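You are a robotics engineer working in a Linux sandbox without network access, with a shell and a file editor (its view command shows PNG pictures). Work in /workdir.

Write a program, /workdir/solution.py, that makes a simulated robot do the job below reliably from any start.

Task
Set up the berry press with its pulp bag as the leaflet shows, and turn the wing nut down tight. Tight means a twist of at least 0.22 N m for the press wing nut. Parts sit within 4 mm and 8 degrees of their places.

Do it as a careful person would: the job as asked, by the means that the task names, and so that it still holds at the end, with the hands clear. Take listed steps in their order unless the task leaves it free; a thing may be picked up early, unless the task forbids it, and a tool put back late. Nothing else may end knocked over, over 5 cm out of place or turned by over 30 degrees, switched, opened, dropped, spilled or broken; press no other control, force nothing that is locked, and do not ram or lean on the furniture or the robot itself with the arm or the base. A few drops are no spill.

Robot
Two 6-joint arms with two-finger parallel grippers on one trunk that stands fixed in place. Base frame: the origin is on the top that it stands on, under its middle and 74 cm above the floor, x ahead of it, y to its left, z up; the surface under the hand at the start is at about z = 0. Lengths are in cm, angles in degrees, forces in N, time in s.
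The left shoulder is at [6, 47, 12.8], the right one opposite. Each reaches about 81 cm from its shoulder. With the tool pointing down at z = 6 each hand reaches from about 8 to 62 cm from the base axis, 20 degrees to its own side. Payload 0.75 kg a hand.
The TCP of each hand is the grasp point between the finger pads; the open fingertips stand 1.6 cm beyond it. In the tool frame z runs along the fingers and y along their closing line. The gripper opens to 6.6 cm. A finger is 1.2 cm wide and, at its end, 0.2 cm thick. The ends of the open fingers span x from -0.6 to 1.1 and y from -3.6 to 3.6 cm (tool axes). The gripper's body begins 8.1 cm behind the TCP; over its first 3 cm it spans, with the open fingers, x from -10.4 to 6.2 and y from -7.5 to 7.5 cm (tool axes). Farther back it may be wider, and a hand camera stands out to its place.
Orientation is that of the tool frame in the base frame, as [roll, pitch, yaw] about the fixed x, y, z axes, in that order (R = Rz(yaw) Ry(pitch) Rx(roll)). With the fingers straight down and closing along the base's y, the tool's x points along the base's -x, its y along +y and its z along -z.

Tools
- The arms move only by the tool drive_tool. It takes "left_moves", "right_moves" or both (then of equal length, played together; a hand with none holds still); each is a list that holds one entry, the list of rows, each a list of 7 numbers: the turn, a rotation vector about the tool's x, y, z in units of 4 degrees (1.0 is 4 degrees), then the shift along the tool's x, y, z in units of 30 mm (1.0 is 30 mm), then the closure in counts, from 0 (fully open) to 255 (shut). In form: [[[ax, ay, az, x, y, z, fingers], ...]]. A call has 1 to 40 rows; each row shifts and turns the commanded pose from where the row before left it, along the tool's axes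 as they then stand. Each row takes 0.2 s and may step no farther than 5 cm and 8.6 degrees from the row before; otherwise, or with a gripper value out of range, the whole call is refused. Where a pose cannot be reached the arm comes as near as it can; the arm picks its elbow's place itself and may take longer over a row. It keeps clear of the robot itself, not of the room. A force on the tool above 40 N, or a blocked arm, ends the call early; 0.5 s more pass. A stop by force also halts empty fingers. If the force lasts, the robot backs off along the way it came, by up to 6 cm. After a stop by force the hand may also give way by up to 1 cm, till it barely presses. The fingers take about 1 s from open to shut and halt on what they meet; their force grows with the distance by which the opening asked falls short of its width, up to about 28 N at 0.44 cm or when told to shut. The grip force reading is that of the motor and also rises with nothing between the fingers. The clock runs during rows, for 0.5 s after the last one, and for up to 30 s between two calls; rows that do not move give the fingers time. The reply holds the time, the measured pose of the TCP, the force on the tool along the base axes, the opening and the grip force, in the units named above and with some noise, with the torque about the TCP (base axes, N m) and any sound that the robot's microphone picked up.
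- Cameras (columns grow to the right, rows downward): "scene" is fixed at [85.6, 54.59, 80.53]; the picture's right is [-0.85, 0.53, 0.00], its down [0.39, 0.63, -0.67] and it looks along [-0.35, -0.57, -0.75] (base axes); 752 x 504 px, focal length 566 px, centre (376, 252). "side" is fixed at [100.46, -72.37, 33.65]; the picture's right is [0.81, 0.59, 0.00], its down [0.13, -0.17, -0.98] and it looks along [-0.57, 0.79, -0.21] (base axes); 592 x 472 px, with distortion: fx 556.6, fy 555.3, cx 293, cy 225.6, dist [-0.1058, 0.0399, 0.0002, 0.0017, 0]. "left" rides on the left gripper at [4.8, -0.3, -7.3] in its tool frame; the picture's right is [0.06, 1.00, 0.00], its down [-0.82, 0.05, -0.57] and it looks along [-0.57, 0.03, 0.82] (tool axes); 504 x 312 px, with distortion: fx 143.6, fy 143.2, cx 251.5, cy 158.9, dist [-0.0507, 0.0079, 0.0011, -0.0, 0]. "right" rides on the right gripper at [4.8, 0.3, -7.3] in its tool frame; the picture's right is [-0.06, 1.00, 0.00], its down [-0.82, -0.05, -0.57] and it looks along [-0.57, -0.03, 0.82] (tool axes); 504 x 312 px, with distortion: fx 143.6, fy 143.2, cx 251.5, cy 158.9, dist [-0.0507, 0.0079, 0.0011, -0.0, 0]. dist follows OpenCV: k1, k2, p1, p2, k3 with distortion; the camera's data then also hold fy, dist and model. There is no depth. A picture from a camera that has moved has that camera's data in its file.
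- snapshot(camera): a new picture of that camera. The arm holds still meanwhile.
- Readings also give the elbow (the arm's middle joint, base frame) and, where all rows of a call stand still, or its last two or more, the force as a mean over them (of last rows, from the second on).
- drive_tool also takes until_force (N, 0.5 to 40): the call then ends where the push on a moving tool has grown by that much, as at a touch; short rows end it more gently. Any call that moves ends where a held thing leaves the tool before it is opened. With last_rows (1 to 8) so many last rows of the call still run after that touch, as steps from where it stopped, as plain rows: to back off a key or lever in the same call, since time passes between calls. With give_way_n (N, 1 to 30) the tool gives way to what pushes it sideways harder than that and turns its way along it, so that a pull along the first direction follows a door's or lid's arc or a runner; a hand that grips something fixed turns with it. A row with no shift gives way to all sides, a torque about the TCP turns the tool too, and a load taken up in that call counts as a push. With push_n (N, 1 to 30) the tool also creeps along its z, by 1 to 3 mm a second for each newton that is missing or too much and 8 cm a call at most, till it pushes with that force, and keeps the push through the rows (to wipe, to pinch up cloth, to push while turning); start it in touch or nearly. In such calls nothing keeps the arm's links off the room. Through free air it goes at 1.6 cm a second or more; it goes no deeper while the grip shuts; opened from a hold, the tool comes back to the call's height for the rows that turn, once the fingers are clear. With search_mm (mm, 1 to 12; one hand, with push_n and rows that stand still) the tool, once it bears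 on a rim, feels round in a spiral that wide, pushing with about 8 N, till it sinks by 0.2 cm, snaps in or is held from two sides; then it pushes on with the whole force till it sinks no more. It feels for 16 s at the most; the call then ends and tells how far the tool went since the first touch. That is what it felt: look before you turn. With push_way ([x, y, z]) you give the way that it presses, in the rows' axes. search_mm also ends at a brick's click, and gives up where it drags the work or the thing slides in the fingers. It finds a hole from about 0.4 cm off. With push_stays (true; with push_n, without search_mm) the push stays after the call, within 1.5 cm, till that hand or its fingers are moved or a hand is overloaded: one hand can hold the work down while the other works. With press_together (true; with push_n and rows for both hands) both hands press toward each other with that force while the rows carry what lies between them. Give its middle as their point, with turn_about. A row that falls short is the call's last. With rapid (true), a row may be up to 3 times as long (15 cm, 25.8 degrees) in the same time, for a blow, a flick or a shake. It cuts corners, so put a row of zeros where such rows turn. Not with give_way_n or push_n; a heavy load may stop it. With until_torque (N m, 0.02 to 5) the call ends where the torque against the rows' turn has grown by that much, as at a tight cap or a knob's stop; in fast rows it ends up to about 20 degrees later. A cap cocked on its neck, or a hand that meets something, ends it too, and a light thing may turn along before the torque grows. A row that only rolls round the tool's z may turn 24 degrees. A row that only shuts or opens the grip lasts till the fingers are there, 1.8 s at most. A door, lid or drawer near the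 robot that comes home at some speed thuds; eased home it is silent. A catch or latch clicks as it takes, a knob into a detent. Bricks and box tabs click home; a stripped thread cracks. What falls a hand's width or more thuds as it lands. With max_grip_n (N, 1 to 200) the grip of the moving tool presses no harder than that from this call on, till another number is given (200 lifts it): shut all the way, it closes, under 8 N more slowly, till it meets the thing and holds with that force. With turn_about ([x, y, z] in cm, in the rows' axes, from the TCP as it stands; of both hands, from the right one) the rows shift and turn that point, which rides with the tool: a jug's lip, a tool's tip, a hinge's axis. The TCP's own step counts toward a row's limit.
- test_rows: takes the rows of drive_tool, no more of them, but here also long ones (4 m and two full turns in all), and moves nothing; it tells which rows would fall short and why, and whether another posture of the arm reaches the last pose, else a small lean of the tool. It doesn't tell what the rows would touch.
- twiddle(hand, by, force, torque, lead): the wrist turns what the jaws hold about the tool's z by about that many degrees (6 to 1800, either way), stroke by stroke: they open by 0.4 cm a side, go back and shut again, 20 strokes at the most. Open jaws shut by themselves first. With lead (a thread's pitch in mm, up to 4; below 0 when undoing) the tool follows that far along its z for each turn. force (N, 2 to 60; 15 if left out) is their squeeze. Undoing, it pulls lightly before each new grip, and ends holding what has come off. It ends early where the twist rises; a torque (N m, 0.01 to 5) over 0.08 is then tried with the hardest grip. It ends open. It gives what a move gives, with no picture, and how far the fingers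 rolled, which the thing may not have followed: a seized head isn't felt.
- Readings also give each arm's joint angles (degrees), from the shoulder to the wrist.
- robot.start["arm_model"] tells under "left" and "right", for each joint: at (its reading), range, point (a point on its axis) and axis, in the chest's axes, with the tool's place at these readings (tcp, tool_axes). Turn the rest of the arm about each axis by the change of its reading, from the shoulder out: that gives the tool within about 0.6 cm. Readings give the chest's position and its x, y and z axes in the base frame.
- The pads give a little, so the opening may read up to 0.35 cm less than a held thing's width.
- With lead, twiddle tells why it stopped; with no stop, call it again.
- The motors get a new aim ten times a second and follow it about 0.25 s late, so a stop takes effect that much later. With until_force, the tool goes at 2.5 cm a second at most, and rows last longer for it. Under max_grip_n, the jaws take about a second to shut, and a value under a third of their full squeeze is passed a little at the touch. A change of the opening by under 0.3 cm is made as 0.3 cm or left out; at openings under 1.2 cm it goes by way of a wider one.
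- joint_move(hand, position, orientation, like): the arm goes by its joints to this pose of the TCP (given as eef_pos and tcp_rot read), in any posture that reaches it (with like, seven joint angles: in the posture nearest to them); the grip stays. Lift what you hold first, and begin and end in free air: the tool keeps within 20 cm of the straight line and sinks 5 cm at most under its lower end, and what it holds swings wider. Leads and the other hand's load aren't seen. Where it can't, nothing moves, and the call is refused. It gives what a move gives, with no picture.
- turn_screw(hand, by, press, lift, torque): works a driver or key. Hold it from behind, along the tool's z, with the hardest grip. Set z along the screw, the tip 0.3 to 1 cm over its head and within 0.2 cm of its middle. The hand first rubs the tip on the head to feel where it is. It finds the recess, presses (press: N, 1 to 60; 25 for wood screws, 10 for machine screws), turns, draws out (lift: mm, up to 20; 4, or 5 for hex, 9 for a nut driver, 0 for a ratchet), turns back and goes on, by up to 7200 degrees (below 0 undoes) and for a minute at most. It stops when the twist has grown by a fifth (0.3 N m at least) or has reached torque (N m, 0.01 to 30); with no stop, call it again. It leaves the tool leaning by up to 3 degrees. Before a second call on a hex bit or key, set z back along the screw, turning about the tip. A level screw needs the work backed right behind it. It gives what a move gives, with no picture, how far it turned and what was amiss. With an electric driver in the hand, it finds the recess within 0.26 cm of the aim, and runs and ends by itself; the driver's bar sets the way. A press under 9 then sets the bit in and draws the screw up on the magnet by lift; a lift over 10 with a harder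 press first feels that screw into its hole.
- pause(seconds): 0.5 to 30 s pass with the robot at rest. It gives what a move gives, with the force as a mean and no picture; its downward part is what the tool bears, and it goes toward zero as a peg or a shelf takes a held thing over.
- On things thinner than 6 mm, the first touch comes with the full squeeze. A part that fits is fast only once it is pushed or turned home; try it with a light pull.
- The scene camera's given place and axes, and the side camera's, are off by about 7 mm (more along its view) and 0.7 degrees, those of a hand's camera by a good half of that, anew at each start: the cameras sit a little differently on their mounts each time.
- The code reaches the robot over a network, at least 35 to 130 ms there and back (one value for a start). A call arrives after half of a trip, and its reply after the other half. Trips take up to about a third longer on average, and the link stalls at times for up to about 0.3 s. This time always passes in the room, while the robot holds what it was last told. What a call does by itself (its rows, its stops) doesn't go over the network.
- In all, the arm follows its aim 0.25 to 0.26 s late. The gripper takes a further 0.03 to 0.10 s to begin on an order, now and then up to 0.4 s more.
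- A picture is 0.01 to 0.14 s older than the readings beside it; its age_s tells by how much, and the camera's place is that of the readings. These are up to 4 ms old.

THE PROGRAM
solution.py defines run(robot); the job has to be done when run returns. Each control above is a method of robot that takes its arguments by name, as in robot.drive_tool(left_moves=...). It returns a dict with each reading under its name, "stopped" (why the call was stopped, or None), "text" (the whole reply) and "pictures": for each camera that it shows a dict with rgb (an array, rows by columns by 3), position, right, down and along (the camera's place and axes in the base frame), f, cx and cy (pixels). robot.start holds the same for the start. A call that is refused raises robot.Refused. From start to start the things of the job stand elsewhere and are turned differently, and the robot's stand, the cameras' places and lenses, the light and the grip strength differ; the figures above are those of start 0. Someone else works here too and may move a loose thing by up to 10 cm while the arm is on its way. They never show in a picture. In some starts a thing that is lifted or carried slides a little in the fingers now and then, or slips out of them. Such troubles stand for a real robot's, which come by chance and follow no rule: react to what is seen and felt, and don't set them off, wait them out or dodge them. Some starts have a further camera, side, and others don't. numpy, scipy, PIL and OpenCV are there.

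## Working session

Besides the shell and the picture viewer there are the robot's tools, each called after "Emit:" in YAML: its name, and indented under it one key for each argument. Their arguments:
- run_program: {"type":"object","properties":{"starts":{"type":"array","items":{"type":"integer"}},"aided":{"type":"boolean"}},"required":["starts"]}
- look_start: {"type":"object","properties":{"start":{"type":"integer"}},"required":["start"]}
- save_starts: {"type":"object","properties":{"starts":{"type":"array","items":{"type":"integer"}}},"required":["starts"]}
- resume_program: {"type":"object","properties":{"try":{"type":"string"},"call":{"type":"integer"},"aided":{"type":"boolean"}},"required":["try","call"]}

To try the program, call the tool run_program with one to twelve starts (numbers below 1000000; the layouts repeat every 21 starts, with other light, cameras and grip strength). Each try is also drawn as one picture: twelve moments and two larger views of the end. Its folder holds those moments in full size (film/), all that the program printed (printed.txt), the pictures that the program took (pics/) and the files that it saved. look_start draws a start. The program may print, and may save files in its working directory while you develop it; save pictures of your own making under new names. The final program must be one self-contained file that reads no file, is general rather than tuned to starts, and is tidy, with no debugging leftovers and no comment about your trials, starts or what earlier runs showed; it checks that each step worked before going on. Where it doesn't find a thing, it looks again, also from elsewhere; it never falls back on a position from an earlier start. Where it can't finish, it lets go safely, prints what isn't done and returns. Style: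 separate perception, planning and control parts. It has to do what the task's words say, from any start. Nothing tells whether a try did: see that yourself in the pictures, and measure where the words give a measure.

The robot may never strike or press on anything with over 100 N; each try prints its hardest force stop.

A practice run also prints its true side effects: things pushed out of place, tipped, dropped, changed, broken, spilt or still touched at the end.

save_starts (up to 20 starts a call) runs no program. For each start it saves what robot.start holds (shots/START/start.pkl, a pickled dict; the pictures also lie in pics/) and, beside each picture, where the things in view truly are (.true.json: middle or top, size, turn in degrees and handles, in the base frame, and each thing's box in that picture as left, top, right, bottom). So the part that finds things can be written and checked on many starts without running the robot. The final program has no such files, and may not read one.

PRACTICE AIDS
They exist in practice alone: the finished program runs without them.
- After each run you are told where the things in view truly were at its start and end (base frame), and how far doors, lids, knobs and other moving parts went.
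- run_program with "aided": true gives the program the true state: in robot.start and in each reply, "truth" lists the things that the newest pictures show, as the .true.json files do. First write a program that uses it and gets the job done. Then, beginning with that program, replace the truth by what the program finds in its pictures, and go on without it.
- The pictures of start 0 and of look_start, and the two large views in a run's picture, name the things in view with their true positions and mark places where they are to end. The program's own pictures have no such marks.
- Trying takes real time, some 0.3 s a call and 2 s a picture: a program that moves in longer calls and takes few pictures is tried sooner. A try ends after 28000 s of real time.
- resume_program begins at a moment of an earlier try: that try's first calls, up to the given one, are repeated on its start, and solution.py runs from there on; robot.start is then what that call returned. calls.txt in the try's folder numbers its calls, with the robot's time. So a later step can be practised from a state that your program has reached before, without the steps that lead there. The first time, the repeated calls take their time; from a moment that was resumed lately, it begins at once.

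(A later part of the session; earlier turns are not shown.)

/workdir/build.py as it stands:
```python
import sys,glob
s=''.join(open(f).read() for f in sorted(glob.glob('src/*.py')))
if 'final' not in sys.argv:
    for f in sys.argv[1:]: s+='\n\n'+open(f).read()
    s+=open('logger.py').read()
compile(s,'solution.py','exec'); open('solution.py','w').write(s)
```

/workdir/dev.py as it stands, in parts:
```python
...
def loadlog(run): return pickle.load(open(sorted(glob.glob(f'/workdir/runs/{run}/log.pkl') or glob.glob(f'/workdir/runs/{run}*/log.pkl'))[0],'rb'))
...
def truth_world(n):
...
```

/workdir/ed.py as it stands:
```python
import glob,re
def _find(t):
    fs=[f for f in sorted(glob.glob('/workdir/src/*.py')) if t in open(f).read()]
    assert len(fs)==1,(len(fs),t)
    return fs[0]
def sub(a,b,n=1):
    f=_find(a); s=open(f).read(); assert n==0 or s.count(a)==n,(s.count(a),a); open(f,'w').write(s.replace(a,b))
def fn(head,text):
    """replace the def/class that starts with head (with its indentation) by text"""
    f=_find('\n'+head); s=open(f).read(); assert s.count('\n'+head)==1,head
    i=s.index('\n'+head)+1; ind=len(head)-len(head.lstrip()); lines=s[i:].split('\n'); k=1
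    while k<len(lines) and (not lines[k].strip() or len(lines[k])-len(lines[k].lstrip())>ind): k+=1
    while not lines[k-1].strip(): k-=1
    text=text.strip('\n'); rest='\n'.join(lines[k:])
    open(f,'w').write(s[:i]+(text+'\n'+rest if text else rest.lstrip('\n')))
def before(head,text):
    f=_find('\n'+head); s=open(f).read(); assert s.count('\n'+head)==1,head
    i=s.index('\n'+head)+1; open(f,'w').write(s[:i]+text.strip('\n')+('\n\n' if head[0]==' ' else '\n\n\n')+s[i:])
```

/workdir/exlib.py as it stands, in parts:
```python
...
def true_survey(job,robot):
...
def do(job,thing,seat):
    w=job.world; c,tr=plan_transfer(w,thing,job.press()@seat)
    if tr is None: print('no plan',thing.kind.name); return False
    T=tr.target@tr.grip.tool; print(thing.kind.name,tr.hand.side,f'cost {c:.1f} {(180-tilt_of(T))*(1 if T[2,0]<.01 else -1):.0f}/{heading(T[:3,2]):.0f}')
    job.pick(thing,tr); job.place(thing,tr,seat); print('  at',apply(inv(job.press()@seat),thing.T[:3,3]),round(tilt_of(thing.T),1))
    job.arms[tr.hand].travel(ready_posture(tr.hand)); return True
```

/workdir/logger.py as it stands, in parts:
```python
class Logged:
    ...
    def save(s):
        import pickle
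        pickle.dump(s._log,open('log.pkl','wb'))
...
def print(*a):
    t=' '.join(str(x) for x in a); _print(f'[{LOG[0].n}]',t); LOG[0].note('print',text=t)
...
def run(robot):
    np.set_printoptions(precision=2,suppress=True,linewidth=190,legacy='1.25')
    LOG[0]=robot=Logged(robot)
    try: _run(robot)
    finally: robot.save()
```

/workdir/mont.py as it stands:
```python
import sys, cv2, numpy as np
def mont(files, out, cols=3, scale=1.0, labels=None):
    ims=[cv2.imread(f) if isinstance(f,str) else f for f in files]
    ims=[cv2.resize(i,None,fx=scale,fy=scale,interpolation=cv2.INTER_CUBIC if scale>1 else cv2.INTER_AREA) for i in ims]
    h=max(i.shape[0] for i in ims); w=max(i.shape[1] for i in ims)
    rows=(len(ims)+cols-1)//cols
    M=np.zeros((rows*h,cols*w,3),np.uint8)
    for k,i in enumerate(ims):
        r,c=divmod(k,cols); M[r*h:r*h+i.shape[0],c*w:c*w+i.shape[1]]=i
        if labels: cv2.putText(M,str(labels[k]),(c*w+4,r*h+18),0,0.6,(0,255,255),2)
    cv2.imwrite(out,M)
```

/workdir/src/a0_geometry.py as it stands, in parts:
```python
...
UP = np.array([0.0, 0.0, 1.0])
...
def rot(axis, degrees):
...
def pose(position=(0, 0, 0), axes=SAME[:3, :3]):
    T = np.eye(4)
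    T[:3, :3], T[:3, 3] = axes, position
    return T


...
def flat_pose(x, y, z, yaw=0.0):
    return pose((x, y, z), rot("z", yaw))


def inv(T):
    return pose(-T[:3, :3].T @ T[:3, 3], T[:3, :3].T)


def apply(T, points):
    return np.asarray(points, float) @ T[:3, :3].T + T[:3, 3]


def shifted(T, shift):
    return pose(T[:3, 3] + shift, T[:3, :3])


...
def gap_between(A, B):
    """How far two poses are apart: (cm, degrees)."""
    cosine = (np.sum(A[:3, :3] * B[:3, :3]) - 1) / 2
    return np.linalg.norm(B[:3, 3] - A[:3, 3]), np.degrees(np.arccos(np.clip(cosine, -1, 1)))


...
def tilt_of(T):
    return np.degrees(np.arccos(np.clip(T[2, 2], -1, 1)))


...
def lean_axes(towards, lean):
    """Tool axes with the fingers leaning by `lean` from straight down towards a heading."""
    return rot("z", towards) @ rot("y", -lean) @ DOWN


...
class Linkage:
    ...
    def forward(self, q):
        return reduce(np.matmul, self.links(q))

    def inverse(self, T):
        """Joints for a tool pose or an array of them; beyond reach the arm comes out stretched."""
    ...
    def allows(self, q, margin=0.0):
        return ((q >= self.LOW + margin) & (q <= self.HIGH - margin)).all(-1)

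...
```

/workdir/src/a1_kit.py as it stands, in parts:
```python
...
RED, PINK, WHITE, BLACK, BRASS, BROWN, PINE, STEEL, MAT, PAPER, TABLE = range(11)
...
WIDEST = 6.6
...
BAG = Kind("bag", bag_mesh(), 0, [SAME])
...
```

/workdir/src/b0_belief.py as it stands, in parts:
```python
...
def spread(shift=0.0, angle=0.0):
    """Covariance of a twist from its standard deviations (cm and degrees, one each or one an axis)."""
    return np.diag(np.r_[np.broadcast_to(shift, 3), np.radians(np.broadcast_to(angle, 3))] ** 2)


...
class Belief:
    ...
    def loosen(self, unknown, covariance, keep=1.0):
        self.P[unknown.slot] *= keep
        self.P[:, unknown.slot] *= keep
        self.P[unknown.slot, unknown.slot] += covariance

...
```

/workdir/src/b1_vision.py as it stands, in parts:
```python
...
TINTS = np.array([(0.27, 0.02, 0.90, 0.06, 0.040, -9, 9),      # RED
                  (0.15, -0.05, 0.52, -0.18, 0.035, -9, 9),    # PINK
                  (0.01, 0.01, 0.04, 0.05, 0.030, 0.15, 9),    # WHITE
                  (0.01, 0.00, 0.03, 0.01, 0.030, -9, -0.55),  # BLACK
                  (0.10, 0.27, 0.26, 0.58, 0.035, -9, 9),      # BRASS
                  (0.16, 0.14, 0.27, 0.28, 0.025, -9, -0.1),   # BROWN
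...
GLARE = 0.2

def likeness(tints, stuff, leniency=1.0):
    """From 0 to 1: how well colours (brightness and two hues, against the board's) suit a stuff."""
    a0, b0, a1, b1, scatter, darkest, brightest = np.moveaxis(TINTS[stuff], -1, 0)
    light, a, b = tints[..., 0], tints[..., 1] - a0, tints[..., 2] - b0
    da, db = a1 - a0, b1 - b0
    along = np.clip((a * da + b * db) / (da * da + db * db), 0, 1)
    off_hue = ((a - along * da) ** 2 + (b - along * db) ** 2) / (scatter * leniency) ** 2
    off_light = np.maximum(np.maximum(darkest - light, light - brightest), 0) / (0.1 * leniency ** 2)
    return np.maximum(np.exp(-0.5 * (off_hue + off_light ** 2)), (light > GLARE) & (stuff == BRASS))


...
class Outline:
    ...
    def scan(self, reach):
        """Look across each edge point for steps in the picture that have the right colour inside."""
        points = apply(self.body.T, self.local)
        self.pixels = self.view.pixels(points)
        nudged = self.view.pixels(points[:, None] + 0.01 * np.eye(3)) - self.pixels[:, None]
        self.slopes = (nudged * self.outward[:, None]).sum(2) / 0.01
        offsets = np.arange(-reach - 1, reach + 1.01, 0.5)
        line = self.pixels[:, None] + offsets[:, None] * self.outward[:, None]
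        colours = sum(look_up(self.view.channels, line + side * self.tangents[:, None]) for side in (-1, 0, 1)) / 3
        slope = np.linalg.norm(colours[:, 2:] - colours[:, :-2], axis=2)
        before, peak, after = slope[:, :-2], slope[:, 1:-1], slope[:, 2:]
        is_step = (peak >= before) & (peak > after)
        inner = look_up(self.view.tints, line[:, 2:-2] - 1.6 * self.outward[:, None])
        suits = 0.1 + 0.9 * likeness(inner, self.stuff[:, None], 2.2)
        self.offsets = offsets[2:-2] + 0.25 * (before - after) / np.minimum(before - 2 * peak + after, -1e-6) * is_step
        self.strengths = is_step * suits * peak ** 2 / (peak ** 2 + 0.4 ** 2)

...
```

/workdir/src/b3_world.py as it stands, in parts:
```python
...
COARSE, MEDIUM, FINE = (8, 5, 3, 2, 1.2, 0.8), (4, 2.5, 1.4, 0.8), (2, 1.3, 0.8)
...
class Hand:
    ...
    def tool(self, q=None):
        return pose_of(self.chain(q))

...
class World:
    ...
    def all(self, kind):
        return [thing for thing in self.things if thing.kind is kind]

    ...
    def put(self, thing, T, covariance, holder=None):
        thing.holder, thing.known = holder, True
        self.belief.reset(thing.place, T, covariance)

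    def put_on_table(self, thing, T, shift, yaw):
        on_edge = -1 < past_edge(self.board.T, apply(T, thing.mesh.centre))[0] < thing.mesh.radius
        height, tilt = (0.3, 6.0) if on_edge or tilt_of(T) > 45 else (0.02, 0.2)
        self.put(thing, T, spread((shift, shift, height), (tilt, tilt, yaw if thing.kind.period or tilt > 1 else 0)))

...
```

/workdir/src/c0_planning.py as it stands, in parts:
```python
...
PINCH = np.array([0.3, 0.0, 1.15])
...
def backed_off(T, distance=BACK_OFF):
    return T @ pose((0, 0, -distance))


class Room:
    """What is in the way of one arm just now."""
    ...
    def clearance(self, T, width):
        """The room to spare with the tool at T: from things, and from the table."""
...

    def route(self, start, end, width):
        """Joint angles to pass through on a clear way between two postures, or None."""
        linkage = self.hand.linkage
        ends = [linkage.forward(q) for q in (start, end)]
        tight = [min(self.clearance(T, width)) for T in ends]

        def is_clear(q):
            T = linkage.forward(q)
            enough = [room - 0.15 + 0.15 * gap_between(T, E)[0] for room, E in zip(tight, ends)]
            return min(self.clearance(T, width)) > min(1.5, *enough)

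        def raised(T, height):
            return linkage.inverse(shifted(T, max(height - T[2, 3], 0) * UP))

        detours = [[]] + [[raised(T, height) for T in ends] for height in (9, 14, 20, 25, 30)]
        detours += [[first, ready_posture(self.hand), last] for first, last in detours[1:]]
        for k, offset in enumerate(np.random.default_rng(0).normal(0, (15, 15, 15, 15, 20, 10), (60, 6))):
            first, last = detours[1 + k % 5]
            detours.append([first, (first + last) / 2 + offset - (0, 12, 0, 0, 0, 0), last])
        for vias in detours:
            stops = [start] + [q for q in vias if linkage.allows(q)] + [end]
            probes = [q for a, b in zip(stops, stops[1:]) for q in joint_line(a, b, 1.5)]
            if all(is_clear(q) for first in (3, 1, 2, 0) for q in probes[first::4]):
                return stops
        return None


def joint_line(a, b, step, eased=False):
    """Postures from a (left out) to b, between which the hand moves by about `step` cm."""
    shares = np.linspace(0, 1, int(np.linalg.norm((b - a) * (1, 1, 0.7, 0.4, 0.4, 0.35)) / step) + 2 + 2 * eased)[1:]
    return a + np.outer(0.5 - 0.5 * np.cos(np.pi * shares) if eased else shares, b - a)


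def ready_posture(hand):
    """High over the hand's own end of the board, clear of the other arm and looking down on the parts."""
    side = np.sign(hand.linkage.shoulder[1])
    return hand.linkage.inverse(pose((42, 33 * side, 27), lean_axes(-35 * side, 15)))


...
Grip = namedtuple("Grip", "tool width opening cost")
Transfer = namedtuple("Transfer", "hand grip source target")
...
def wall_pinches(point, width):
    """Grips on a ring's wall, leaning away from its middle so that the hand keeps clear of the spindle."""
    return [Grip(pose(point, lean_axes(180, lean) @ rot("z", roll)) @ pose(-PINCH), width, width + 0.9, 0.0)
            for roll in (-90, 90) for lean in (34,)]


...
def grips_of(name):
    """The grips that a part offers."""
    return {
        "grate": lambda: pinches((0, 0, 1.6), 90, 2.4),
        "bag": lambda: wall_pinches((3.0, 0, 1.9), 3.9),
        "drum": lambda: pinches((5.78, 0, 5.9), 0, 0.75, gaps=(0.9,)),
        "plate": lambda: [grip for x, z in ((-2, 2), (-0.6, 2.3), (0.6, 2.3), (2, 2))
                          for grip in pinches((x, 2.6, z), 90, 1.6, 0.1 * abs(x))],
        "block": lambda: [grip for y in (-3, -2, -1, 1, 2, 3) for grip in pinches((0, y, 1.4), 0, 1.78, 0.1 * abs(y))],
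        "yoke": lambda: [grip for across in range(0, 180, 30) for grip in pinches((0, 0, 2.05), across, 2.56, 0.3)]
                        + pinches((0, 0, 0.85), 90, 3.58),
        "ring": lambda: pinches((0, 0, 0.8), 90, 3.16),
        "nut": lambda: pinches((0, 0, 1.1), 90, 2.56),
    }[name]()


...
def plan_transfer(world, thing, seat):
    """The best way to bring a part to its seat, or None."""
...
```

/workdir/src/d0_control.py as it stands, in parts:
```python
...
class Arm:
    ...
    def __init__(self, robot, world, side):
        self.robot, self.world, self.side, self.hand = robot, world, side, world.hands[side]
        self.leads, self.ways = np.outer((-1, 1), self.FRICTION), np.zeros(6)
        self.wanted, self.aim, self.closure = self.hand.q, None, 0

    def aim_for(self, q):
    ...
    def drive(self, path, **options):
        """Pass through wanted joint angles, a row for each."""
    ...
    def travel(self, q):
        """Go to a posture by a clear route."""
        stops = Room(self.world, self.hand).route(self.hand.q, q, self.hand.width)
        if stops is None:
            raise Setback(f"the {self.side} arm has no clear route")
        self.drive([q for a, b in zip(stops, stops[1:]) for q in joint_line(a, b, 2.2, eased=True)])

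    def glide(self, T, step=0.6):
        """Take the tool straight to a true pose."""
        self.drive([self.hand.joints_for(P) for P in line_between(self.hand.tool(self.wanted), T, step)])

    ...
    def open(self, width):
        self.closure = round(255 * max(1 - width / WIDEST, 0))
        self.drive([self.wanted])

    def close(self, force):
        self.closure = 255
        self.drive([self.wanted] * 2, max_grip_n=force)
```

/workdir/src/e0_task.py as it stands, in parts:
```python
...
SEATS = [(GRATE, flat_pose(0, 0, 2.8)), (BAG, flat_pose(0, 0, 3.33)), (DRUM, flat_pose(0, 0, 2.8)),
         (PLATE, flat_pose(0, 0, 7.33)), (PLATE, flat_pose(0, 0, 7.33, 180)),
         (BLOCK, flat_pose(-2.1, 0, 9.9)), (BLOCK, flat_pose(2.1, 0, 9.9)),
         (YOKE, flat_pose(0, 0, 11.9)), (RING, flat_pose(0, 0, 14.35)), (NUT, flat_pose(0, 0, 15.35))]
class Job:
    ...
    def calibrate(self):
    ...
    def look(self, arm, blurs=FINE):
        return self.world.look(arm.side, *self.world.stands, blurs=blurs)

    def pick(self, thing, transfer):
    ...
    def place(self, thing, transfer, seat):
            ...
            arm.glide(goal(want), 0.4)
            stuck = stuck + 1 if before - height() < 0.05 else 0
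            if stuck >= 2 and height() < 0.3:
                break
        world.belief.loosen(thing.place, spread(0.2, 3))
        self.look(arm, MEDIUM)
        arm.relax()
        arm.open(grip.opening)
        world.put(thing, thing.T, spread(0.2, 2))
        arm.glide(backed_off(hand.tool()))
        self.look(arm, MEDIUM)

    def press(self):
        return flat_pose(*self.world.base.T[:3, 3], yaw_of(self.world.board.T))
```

```bash
cd /workdir && python - <<'E'
from ed import *
sub("for lean in (34,)]","for lean in (32,)]")
sub("wall_pinches((3.0, 0, 1.9), 3.9)","wall_pinches((3.25, 0, 2.4), 4.3)")
fn("def likeness(tints, stuff, leniency=1.0):",'''
def likeness(tints, stuff, leniency=1.0, shade=0.0):
    """From 0 to 1: how well colours (brightness and two hues, against the board's) suit a stuff."""
    a0, b0, a1, b1, scatter, darkest, brightest = np.moveaxis(TINTS[stuff], -1, 0)
    light, a, b = tints[..., 0], tints[..., 1] - a0, tints[..., 2] - b0
    da, db = a1 - a0, b1 - b0
    along = np.clip((a * da + b * db) / (da * da + db * db), 0, 1)
    off_hue = ((a - along * da) ** 2 + (b - along * db) ** 2) / (scatter * leniency) ** 2
    off_light = np.maximum(np.maximum(darkest - shade - light, light - brightest), 0) / (0.1 * leniency ** 2)
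    return np.maximum(np.exp(-0.5 * (off_hue + off_light ** 2)), (light > GLARE) & (stuff == BRASS))
''')
sub("likeness(inner, self.stuff[:, None], 2.2)","likeness(inner, self.stuff[:, None], 2.2, shade=1.2)")
E
cat > ex6.py <<'E'
FORCE={'bag':12}
def run(robot):
    job=Job(robot); job.calibrate(); true_survey(job,robot); w=job.world; done=[]
    for kind,seat in SEATS[:9]:
        t=min([t for t in w.all(kind) if t not in done],key=lambda t:plan_transfer(w,t,job.press()@seat)[0]); done.append(t)
        if not do(job,t,seat): break
E
python build.py exlib.py ex6.py
```

```text
(no output)
```

Emit:
run_program:
  starts: [2]
  aided: true

```text
start 2: the program crashed; ended at 155 s after 155 calls; force stops 0; side effects: none; picture: runs/012_start2/film.png
truly, at the start (base frame, cm): berry press base middle [39.8, -0.5, 9.3], turned 84.0 degrees; drain grate middle [51.9, -13.4, 2.2], turned 84.0 degrees; berry pulp bag middle [48.4, -35.5, 2.9], turned -170.0 degrees; slatted press drum middle [34.0, -21.0, 4.4], turned 84.0 degrees; half-round press plate middle [34.6, 17.2, 2.5], turned 84.0 degrees; press block middle [40.7, 25.8, 1.9], turned 86.0 degrees; half-round press plate middle [45.2, 34.6, 2.3], turned -102.0 degrees; press block middle [58.0, 20.3, 1.9], turned 90.0 degrees; press yoke middle [46.8, 17.0, 2.2], turned -101.0 degrees; thrust ring middle [58.7, -1.0, 1.4], turned -81.0 degrees; press wing nut middle [56.2, 33.7, 1.8], turned -76.0 degrees; leaflet middle [18.0, 2.0, 14.2], turned 84.0 degrees; project board middle [34.3, 0.1, 0.5], turned 84.0 degrees
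truly, at the end (base frame, cm): berry press base middle [39.9, -0.3, 9.3], turned 84.0 degrees; drain grate middle [39.9, -0.3, 5.0], turned 88.0 degrees; berry pulp bag middle [40.0, -0.2, 6.3], turned -4.0 degrees; slatted press drum middle [34.0, -21.0, 4.4], turned 84.0 degrees; half-round press plate middle [34.6, 17.2, 2.5], turned 84.0 degrees; press block middle [40.7, 25.8, 1.9], turned 86.0 degrees; half-round press plate middle [45.2, 34.6, 2.3], turned -102.0 degrees; press block middle [58.0, 20.3, 1.9], turned 90.0 degrees; press yoke middle [46.8, 17.0, 2.2], turned -101.0 degrees; thrust ring middle [58.7, -1.0, 1.4], turned -81.0 degrees; press wing nut middle [56.2, 33.7, 1.8], turned -76.0 degrees; project board middle [34.3, 0.1, 0.5], turned 84.0 degrees; leaflet middle [18.1, 2.0, 14.2], turned 84.0 degrees
[23] grate right cost 0.6 45/108
[85]   at [0.01 0.04 0.03] 0.5
[86] bag right cost 1.0 32/72
[155]   at [ 0.14 -0.2   0.06] 0.6
Traceback (most recent call last):
  File "solution.py", line 1481, in run
    try: _run(robot)
         ~~~~^^^^^^^
  File "solution.py", line 1436, in run
    if not do(job,t,seat): break
           ~~^^^^^^^^^^^^
  File "solution.py", line 1428, in do
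    job.arms[tr.hand].travel(ready_posture(tr.hand)); return True
    ~~~~~~~~~~~~~~~~~~~~~~~~^^^^^^^^^^^^^^^^^^^^^^^^
  File "solution.py", line 1290, in travel
    raise Setback(f"the {self.side} arm has no clear route")
<run_path>.Setback: the right arm has no clear route
```

```bash
cd /workdir && export OMP_NUM_THREADS=1; python tl.py 012 93 110 | cut -c1-150; python tl.py 012 143 155 | cut -c1-150; python - <<'E'
from dev import *
w,steps=truth_world(2); d=[d for n,k,d in loadlog('012') if k=='look'][-1]
for t,x in zip(w.things,d['things']): t.place.T=x[0]
h=w.hands['right']; T=d['hands']['right'][0]; room=Room(w,h); print(h.linkage.inverse(T))
for z in range(0,16,2): print(z,np.round(room.clearance(shifted(T,z*UP),5.2),2))
E
```

```text
93 r [ 48.88 -31.09   5.16] lag [0.15 0.2  0.18] F [-12  -6   0] w 5.16
94 r [ 48.71 -31.3    4.92] lag [-0.03 -0.01 -0.06] F [1 2 3] w 5.16
95 LOOK ['right'] 
96 r [ 48.57 -32.33   3.3 ] lag [-0.1  0.  -0. ] F [0 2 3] w 5.16
97 r [ 48.48 -32.36   3.17] lag [-0.19 -0.03 -0.14] F [5 4 3] w 4.54
98 LOOK ['right']  bag 0.43 [ 48.34 -35.46   0.97] tilt 2.1
99 r [ 48.25 -35.39   4.32] lag [-0.08  0.07 -0.16] F [ 1  1 -8] w 4.51
102 LOOK ['right', 'scene', 'side']  bag 0.45 [ 48.29 -35.47   4.26] tilt 2.2 err [ 0.01 -0.05 -0.04  0.    1.21]
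102 # place bag
104 r [39.69 -0.62 18.82] lag [-0.05  0.11 -0.38] F [10 11  0] w 4.51
107 LOOK ['right', 'scene', 'side']  bag 0.57 [39.69 -0.52 18.99] tilt 2.2 err [-0.03 -0.1  -0.01  0.    0.19]
108 r [39.87 -0.67 18.17] lag [ 0.07 -0.04 -0.29] F [ -7 -10  -6] w 4.51
109 r [39.85 -0.55 18.28] lag [ 0.05  0.07 -0.2 ] F [10 11  0] w 4.51
110 r [39.78 -0.65 18.27] lag [-0.01 -0.03 -0.21] F [11 12  0] w 4.51
143 r [39.65 -0.66  4.69] lag [-0.13 -0.07 -0.26] F [-3 -1  0] w 4.51
144 r [39.63 -0.7   4.37] lag [-0.15 -0.09 -0.32] F [-6 -7  0] w 4.51
145 r [39.89 -0.6   4.33] lag [ 0.07 -0.01 -0.13] F [-1  0  1] w 4.51
146 r [40.   -0.56  4.29] lag [0.18 0.03 0.07] F [-1  2  4] w 4.51
149 LOOK ['right', 'scene', 'side']  bag 0.57 [39.94 -0.56  4.35] tilt 0.4 err [ 0.03 -0.17  0.05  0.    0.4 ]
150 r [39.92 -0.5   4.37] lag [-0.01  0.05  0.01] F [ 2  1 -2] w 4.51
151 r [39.99 -0.61  4.33] lag [ 0.05 -0.05 -0.02] F [ 1  1 -1] w 5.18
152 r [38.52 -5.7  10.86] lag [0.23 0.19 0.62] F [ 8  8 -2] w 5.23
155 LOOK ['right', 'scene', 'side'] 
155 #   at [ 0.14 -0.2   0.06] 0.6
[  47.19   15.54   97.11   19.93   38.12 -126.62]
0 [0.23 7.98]
2 [0.49 9.98]
4 [ 0.49 11.98]
6 [ 0.52 13.98]
8 [ 0.65 15.98]
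10 [ 0.83 17.98]
12 [ 1.   19.98]
14 [ 3.   21.98]
```

```bash
cd /workdir && python - <<'E'
from ed import *
fn("    def route(self, start, end, width):",'''
    def route(self, start, end, width):
        """Joint angles to pass through on a clear way between two postures, or None."""
        linkage = self.hand.linkage
        ends = [linkage.forward(q) for q in (start, end)]
        tight = [min(self.clearance(self.hand.tool(q), width)) for q in (start, end)]

        @lru_cache(None)
        def spare(q):
            """The room at a posture; near a cramped end, as little as there is counts as plenty."""
            room, T = min(self.clearance(self.hand.tool(q), width)), linkage.forward(q)
            excused = any(room > least - 0.15 + 0.1 * gap_between(T, E)[0] for least, E in zip(tight, ends))
            return np.inf if excused else room

        def clear_of(T, back, height):
            T = backed_off(T, back)
            return linkage.inverse(shifted(T, max(height - T[2, 3], 0) * UP))

        exits = [[clear_of(T, back, height) for T, back in zip(ends, backs)]
                 for backs in ((0, 0), (4, 0), (0, 4), (4, 4)) for height in (9, 15, 21, 26, 31)]
        detours = [[]] + exits + [[first, ready_posture(self.hand), last] for first, last in exits]
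        offsets = np.random.default_rng(0).normal((0, -12, 0, 0, 0, 0), 15, (3 * len(exits), 6))
        detours += [[first, (first + last) / 2 + offset, last] for (first, last), offset in zip(3 * exits, offsets)]
        for margin, vias in itertools.product((1.5, 0.6, 0.0), detours):
            stops = [start] + [q for q in vias if linkage.allows(q)] + [end]
            probes = [tuple(q) for a, b in zip(stops, stops[1:]) for q in joint_line(a, b, 1.2)]
            if all(spare(q) > margin for first in (3, 1, 2, 0) for q in probes[first::4]):
                return stops
        return None
''')
sub("self.drive([q for a, b in zip(stops, stops[1:]) for q in joint_line(a, b, 2.2, eased=True)])",
"""legs = [(a, b) for a, b in zip(stops, stops[1:]) if not np.allclose(a, b)]
        self.drive([q for leg in legs for q in joint_line(*leg, 2.2, eased=True)])""")
sub('''        self.closure = round(255 * max(1 - width / WIDEST, 0))
        self.drive([self.wanted])
''','''        if self.closure == 255:
            self.leads = self.unloaded
        self.closure = round(255 * max(1 - width / WIDEST, 0))
        self.drive([self.wanted])
''')
sub("        self.closure = 255\n        self.drive","        self.closure, self.unloaded = 255, self.leads.copy()\n        self.drive")
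sub("        self.wanted, self.aim, self.closure = self.hand.q, None, 0\n","        self.wanted, self.aim, self.closure, self.unloaded = self.hand.q, None, 0, None\n")
sub("wall_pinches((3.25, 0, 2.4), 4.3)","wall_pinches((3.3, 0, 2.5), 4.35)")
sub('''        world.put(thing, thing.T, spread(0.2, 2))
''','''        world.put(thing, inv(world.base.T) @ thing.T, spread(0.2, 2), world.base)
        world.belief.loosen(world.base.place, spread((0.3, 0.3, 0)))
''')
E
python build.py exlib.py ex6.py
```

```text
(no output)
```

Emit:
run_program:
  starts: [2]
  aided: true

```text
start 2: the program crashed; ended at 87 s after 92 calls; force stops 0; side effects: none; picture: runs/013_start2/film.png
truly, at the start (base frame, cm): berry press base middle [39.8, -0.5, 9.3], turned 84.0 degrees; drain grate middle [51.9, -13.4, 2.2], turned 84.0 degrees; berry pulp bag middle [48.4, -35.5, 2.9], turned -170.0 degrees; slatted press drum middle [34.0, -21.0, 4.4], turned 84.0 degrees; half-round press plate middle [34.6, 17.2, 2.5], turned 84.0 degrees; press block middle [40.7, 25.8, 1.9], turned 86.0 degrees; half-round press plate middle [45.2, 34.6, 2.3], turned -102.0 degrees; press block middle [58.0, 20.3, 1.9], turned 90.0 degrees; press yoke middle [46.8, 17.0, 2.2], turned -101.0 degrees; thrust ring middle [58.7, -1.0, 1.4], turned -81.0 degrees; press wing nut middle [56.2, 33.7, 1.8], turned -76.0 degrees; leaflet middle [18.0, 2.0, 14.2], turned 84.0 degrees; project board middle [34.3, 0.1, 0.5], turned 84.0 degrees
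truly, at the end (base frame, cm): berry press base middle [39.8, -0.5, 9.3], turned 84.0 degrees; drain grate middle [39.8, -0.5, 5.0], turned 84.0 degrees; berry pulp bag middle [48.4, -35.5, 2.9], turned -170.0 degrees; slatted press drum middle [34.0, -21.0, 4.4], turned 84.0 degrees; half-round press plate middle [34.6, 17.2, 2.5], turned 84.0 degrees; press block middle [40.7, 25.8, 1.9], turned 86.0 degrees; half-round press plate middle [45.2, 34.6, 2.3], turned -102.0 degrees; press block middle [58.0, 20.3, 1.9], turned 90.0 degrees; press yoke middle [46.8, 17.0, 2.2], turned -101.0 degrees; thrust ring middle [58.7, -1.0, 1.4], turned -81.0 degrees; press wing nut middle [56.2, 33.7, 1.8], turned -76.0 degrees; project board middle [34.3, 0.1, 0.5], turned 84.0 degrees; leaflet middle [18.0, 2.0, 14.2], turned 84.0 degrees
[23] grate right cost 0.6 45/108
Traceback (most recent call last):
  File "solution.py", line 1488, in run
    try: _run(robot)
         ~~~~^^^^^^^
  File "solution.py", line 1443, in run
    if not do(job,t,seat): break
           ~~^^^^^^^^^^^^
  File "solution.py", line 1434, in do
    job.pick(thing,tr); job.place(thing,tr,seat); print('  at',apply(inv(job.press()@seat),thing.T[:3,3]),round(tilt_of(thing.T),1))
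                        ~~~~~~~~~^^^^^^^^^^^^^^^
  File "solution.py", line 1473, in g
    r=f(self,*a,**k)
  File "solution.py", line 1411, in place
    self.look(arm, MEDIUM)
    ~~~~~~~~~^^^^^^^^^^^^^
  File "solution.py", line 1352, in look
    return self.world.look(arm.side, *self.world.stands, blurs=blurs)
           ~~~~~~~~~~~~~~~^^^^^^^^^^^^^^^^^^^^^^^^^^^^^^^^^^^^^^^^^^^
  File "solution.py", line 954, in look
    return self.update([self.view(camera) for camera in cameras], blurs)
           ~~~~~~~~~~~^^^^^^^^^^^^^^^^^^^^^^^^^^^^^^^^^^^^^^^^^^^^^^^^^^
  File "solution.py", line 1474, in g
    if after: after(self,r,*a,**k)
              ~~~~~^^^^^^^^^^^^^^^
  File "solution.py", line 1479, in _update
    LOG[0].note('look',views=[(v.n,v.camera,v.T) for v in views],things=[(t.T,t.known,t.holder and t.holder.side,m.get(t)) for t in w.things],hands={s:(h.tool(),h.width) for s,h in w.hands.items()})
                                                                                                   ^^^^^^^^^^^^^
AttributeError: 'Thing' object has no attribute 'side'
```

```bash
cd /workdir && python - <<'E'
s=open('logger.py').read()
s=s.replace("t.holder and t.holder.side","getattr(t.holder,'side',None)")
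s=s.replace("    finally: robot.save()","""    except Exception as e:
        import traceback
        print('CRASH',repr(e)[:300],[f'{f.name}:{f.lineno}' for f in traceback.extract_tb(e.__traceback__) if f.name!='g'][-5:])
    finally: robot.save()""")
open('logger.py','w').write(s)
E
python build.py exlib.py ex6.py
```

```text
(no output)
```

Emit:
run_program:
  starts: [2]
  aided: true

```text
start 2: the program ran to its end; ended at 45 s after 39 calls; force stops 0; side effects: none; picture: runs/014_start2/film.png
truly, at the start (base frame, cm): berry press base middle [39.8, -0.5, 9.3], turned 84.0 degrees; drain grate middle [51.9, -13.4, 2.2], turned 84.0 degrees; berry pulp bag middle [48.4, -35.5, 2.9], turned -170.0 degrees; slatted press drum middle [34.0, -21.0, 4.4], turned 84.0 degrees; half-round press plate middle [34.6, 17.2, 2.5], turned 84.0 degrees; press block middle [40.7, 25.8, 1.9], turned 86.0 degrees; half-round press plate middle [45.2, 34.6, 2.3], turned -102.0 degrees; press block middle [58.0, 20.3, 1.9], turned 90.0 degrees; press yoke middle [46.8, 17.0, 2.2], turned -101.0 degrees; thrust ring middle [58.7, -1.0, 1.4], turned -81.0 degrees; press wing nut middle [56.2, 33.7, 1.8], turned -76.0 degrees; leaflet middle [18.0, 2.0, 14.2], turned 84.0 degrees; project board middle [34.3, 0.1, 0.5], turned 84.0 degrees
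truly, at the end (base frame, cm): berry press base middle [39.8, -0.5, 9.3], turned 84.0 degrees; drain grate middle [53.3, -12.6, 2.2], turned 93.0 degrees; berry pulp bag middle [48.4, -35.5, 2.9], turned -170.0 degrees; slatted press drum middle [34.0, -21.0, 4.4], turned 84.0 degrees; half-round press plate middle [34.6, 17.2, 2.5], turned 84.0 degrees; press block middle [40.7, 25.8, 1.9], turned 86.0 degrees; half-round press plate middle [45.2, 34.6, 2.3], turned -102.0 degrees; press block middle [58.0, 20.3, 1.9], turned 90.0 degrees; press yoke middle [46.8, 17.0, 2.2], turned -101.0 degrees; thrust ring middle [58.7, -1.0, 1.4], turned -81.0 degrees; press wing nut middle [56.2, 33.7, 1.8], turned -76.0 degrees; project board middle [34.3, 0.1, 0.5], turned 84.0 degrees; leaflet middle [18.0, 2.0, 14.2], turned 84.0 degrees
[23] grate right cost 0.6 45/108
[39] CRASH Setback('the right arm stopped: stopped in row 11 (right hand): the held thing left the tool; the commanded pose is now the measured one') ['run:1443', 'do:1434', 'place:1388', 'travel:1295', 'drive:1279']
```

```bash
cd /workdir && python tl.py 014 30 39 | cut -c1-250; python - <<'E'
from dev import *
L=loadlog('014'); d=[d for n,k,d in L if n=='drive_tool'][-1]; print({k:v for k,v in d.items() if k.startswith('right')})
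E
```

```text
30 LOOK ['right'] 
31 r [ 51.98 -13.73   2.53] lag [ 0.01 -0.1  -0.  ] F [2 0 3] w 4.15
32 r [ 51.94 -13.62   2.54] lag [-0.03  0.01  0.01] F [1 0 3] w 4.15
33 r [ 51.95 -13.65   2.42] lag [-0.02 -0.02 -0.11] F [3 0 3] w 2.28
34 LOOK ['right']  grate 0.54 [ 52.   -13.66   0.98] tilt 0.4
35 r [ 51.92 -13.7    4.17] lag [-0.07 -0.03 -0.31] F [ 2  0 -7] w 2.28
38 LOOK ['right', 'scene', 'side']  grate 0.67 [ 51.88 -13.65   4.13] tilt 0.5 err [ 0.09 -0.16  0.01  0.    0.55]
38 # place grate
39   >> ['heard: thud', 'stopped in row 11 (right hand): the held thing left the tool; the commanded pose is now the measured one']
39 # CRASH Setback('the right arm stopped: stopped in row 11 (right hand): the held thing left the tool; the commanded pose is now the measured one') ['run:1443', 'do:1434', 'place:1388', 'travel:1295', 'drive:1279']
{'right_eef_pos': [53.55, -13.17, 19.54], 'right_tcp_rot': [-179.9, 47.7, -72.2], 'right_force': [-11.4, -4.3, -3.9], 'right_moment': [0.16, -0.1, 0.01], 'right_gripper_width': 0.0, 'right_finger_force': 25.9, 'right_joint angles': [20.8, 46.8, 0.0, 35.6, 47.7, 92.8, -82.4], 'right_elbow': [30.18, -37.79, 29.01], "right joints allow a turn about the tool's z of": [250.0, -90.0]}
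```

Emit:
run_program:
  starts: [13]
  aided: true

```text
start 13: the program ran to its end; ended at 112 s after 106 calls; force stops 0; side effects: none; picture: runs/015_start13/film.png
truly, at the start (base frame, cm): berry press base middle [39.2, -1.1, 9.3], turned 87.0 degrees; drain grate middle [52.1, -13.2, 2.2], turned 87.0 degrees; berry pulp bag middle [50.3, -31.0, 2.9], turned 98.0 degrees; slatted press drum middle [34.7, -21.9, 4.4], turned 87.0 degrees; half-round press plate middle [32.9, 16.3, 2.5], turned 87.0 degrees; press block middle [38.4, 25.2, 1.9], turned 89.0 degrees; half-round press plate middle [43.1, 15.8, 2.5], turned -93.0 degrees; press block middle [38.7, 30.2, 1.9], turned 85.0 degrees; press yoke middle [54.9, 11.5, 2.2], turned 137.0 degrees; thrust ring middle [60.2, 0.2, 1.4], turned -43.0 degrees; press wing nut middle [59.3, 30.7, 2.3], turned -107.0 degrees; leaflet middle [17.3, 0.0, 14.2], turned 87.0 degrees; project board middle [33.7, -0.8, 0.5], turned 87.0 degrees
truly, at the end (base frame, cm): berry press base middle [39.2, -1.1, 9.3], turned 87.0 degrees; drain grate middle [39.2, -1.0, 5.0], turned 100.0 degrees; berry pulp bag middle [50.2, -30.8, 2.9], turned 97.0 degrees; slatted press drum middle [34.7, -21.9, 4.4], turned 87.0 degrees; half-round press plate middle [32.9, 16.3, 2.5], turned 87.0 degrees; press block middle [38.4, 25.2, 1.9], turned 89.0 degrees; half-round press plate middle [43.1, 15.8, 2.5], turned -93.0 degrees; press block middle [38.7, 30.2, 1.9], turned 85.0 degrees; press yoke middle [54.9, 11.5, 2.2], turned 137.0 degrees; thrust ring middle [60.2, 0.2, 1.4], turned -43.0 degrees; press wing nut middle [59.3, 30.7, 2.3], turned -107.0 degrees; project board middle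 [33.7, -0.8, 0.5], turned 87.0 degrees; leaflet middle [17.3, 0.0, 14.2], turned 87.0 degrees
[23] grate right cost 0.6 45/111
[89]   at [0.09 0.01 0.04] 0.6
[90] bag right cost 1.0 32/99
[106] CRASH Setback('the right arm stopped: stopped in row 6 (right hand): the held thing left the tool; the commanded pose is now the measured one') ['run:1443', 'do:1434', 'pick:1368', 'glide:1299', 'drive:1279']
```

```bash
cd /workdir && python tl.py 015 96 106 | cut -c1-150; cat > ex7.py <<'E'
FORCE={'bag':12}
def run(robot):
    job=Job(robot); job.calibrate(); true_survey(job,robot); w=job.world; bag=w.all(BAG)[0]; hand=w.hands['right']; arm=job.arms[hand]
    for lean,zt,F in [(l,z,F) for l in (36,31,26,20) for z in (.3,.7,1.3) for F in (8,200)]:
        FORCE['bag']=F; c,s=np.cos(np.radians(lean)),np.sin(np.radians(lean)); o=np.array([4.78,zt]); y=np.array([-c,s]); up=np.array([s,c]); d=np.array([1.6,4])-o
        wd=d@y-.12*(d@up); p=o+y*wd/2+.45*up
        G=Grip(pose((p[0],0,p[1]),lean_axes(180,lean)@rot('z',-90))@pose(-PINCH),wd,wd+1.1,0)
        src=flat_pose(*bag.T[:3,3],-110); o=f'{lean} {zt} {F} w {wd:.2f}'
        try:
            job.pick(bag,Transfer(hand,G,src,None)); w1=hand.width
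            T=hand.tool(arm.wanted); arm.glide(shifted(T,[3,0,1]),1); arm.glide(T,1); w.belief.loosen(bag.place,spread(.2,4)); job.look(arm,COARSE)
            H=inv(bag.place.T); f=lambda p:np.r_[np.hypot(*apply(H,p)[:2]),apply(H,p)[2]]
            print(o,'->',w1,hand.width,f'lean {180-tilt_of(H):.0f} tilt {tilt_of(bag.T):.0f}',f((.3,hand.width/2,1.6)),f((.3,-hand.width/2,1.6)))
            arm.glide(shifted(T,(.9-bag.T[2,3])*UP),.5)
        except Setback as e: print(o,'lost')
        arm.open(wd+1.3); arm.glide(backed_off(hand.tool(),5)); w.put_on_table(bag,src,1.5,0); job.look(arm,COARSE)
E
python build.py exlib.py ex7.py
```

```text
96 r [ 53.04 -34.56   4.86] lag [ 0.11  0.03 -0.19] F [18  1 -2] w 5.24
97 r [ 53.01 -34.56   4.9 ] lag [ 0.08  0.03 -0.15] F [18  1 -2] w 5.24
98 LOOK ['right'] 
99 r [ 52.35 -33.62   3.15] lag [-0.02  0.06 -0.21] F [15  1 -1] w 5.24
100 r [ 52.3  -33.59   3.18] lag [-0.07  0.09 -0.17] F [10  1 -3] w 5.24
101 r [ 52.37 -33.56   3.26] lag [ 0.    0.12 -0.09] F [12  0 -3] w 5.24
102 r [ 52.28 -33.59   3.32] lag [-0.1   0.09 -0.03] F [ 5  0 -3] w 5.24
103 r [ 52.31 -33.68   3.31] lag [-0.07  0.01 -0.04] F [ 9  2 -3] w 5.24
104 r [ 52.34 -33.74   3.33] lag [-0.03 -0.05 -0.03] F [17  1  0] w 4.49
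105 LOOK ['right']  bag 0.32 [ 50.63 -30.83   0.91] tilt 0.9
106   >> ['stopped in row 6 (right hand): the held thing left the tool; the commanded pose is now the measured one']
106 # CRASH Setback('the right arm stopped: stopped in row 6 (right hand): the held thing left the tool; the commanded pose is now the measured one') 
```

Emit:
run_program:
  starts: [13]
  aided: true

```text
start 13: the program ran to its end; ended at 654 s after 747 calls; force stops 3, the hardest at 53 N; side effects: press pulp is still touched; picture: runs/016_start13/film.png
truly, at the start (base frame, cm): berry press base middle [39.2, -1.1, 9.3], turned 87.0 degrees; drain grate middle [52.1, -13.2, 2.2], turned 87.0 degrees; berry pulp bag middle [50.3, -31.0, 2.9], turned 98.0 degrees; slatted press drum middle [34.7, -21.9, 4.4], turned 87.0 degrees; half-round press plate middle [32.9, 16.3, 2.5], turned 87.0 degrees; press block middle [38.4, 25.2, 1.9], turned 89.0 degrees; half-round press plate middle [43.1, 15.8, 2.5], turned -93.0 degrees; press block middle [38.7, 30.2, 1.9], turned 85.0 degrees; press yoke middle [54.9, 11.5, 2.2], turned 137.0 degrees; thrust ring middle [60.2, 0.2, 1.4], turned -43.0 degrees; press wing nut middle [59.3, 30.7, 2.3], turned -107.0 degrees; leaflet middle [17.3, 0.0, 14.2], turned 87.0 degrees; project board middle [33.7, -0.8, 0.5], turned 87.0 degrees
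truly, at the end (base frame, cm): berry press base middle [39.2, -1.0, 9.3], turned 87.0 degrees; drain grate middle [52.2, -13.1, 2.2], turned 87.0 degrees; berry pulp bag middle [43.6, -25.8, 2.9], turned 126.0 degrees; slatted press drum middle [32.8, -20.9, 4.4], turned 86.0 degrees; half-round press plate middle [32.9, 16.3, 2.5], turned 87.0 degrees; press block middle [38.4, 25.3, 1.9], turned 89.0 degrees; half-round press plate middle [43.1, 15.8, 2.5], turned -93.0 degrees; press block middle [38.7, 30.3, 1.9], turned 85.0 degrees; press yoke middle [54.9, 11.6, 2.2], turned 137.0 degrees; thrust ring middle [60.2, 0.2, 1.4], turned -43.0 degrees; press wing nut middle [59.3, 30.8, 2.3], turned -107.0 degrees; project board middle [33.7, -0.7, 0.5], turned 87.0 degrees; leaflet middle [17.4, 0.0, 14.2], turned 87.0 degrees
[43] 36 0.3 8 w 4.61 -> 4.62 4.62 lean 35 tilt 1 [4.74 0.33] [0.99 3.  ]
[80] 36 0.3 200 w 4.61 lost
[124] 36 0.7 8 w 4.42 -> 4.59 4.59 lean 38 tilt 6 [4.97 0.67] [1.32 3.45]
[155] 36 0.7 200 w 4.42 lost
[179] 36 1.3 8 w 4.12 lost
[220] 36 1.3 200 w 4.12 lost
[258] 31 0.3 8 w 4.45 lost
[303] 31 0.3 200 w 4.45 -> 4.01 4.01 lean 20 tilt 10 [5.   1.71] [1.23 3.08]
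[340] 31 0.7 8 w 4.28 lost
[377] 31 0.7 200 w 4.28 -> 4.45 4.45 lean 31 tilt 1 [4.84 0.57] [1.03 2.86]
[415] 31 1.3 8 w 4.04 -> 4.22 4.22 lean 32 tilt 9 [5.01 1.38] [1.37 3.51]
[452] 31 1.3 200 w 4.04 -> 3.98 3.98 lean 24 tilt 6 [4.95 1.76] [1.31 3.36]
[489] 26 0.3 8 w 4.25 -> 4.42 4.42 lean 25 tilt 1 [4.78 0.36] [0.79 2.23]
[526] 26 0.3 200 w 4.25 -> 4.39 4.39 lean 25 tilt 1 [4.83 0.5 ] [0.85 2.33]
[555] 26 0.7 8 w 4.12 -> 4.25 4.25 lean 23 tilt 2 [4.98 1.19] [1.06 2.84]
[596] 26 0.7 200 w 4.12 -> 4.35 4.35 lean 25 tilt 1 [4.81 0.53] [0.87 2.34]
[633] 26 1.3 8 w 3.92 -> 4.15 4.15 lean 25 tilt 1 [4.96 1.44] [1.19 3.17]
[678] 26 1.3 200 w 3.92 -> 4.01 3.84 lean 15 tilt 10 [4.92 2.05] [1.21 3.02]
[721] 20 0.3 8 w 3.97 -> 4.35 4.35 lean 21 tilt 1 [4.86 0.46] [0.81 2.01]
[745] 20 0.3 200 w 3.97 lost
[747] CRASH Setback('the right arm stopped: stopped in row 1 (right hand): the force on the tool passed its limit at 53 N (the readings are from after the stop); the commanded pose is now the measured one') ['run:1498', 'run:1453', 'open:1319', 'drive:1279']
```

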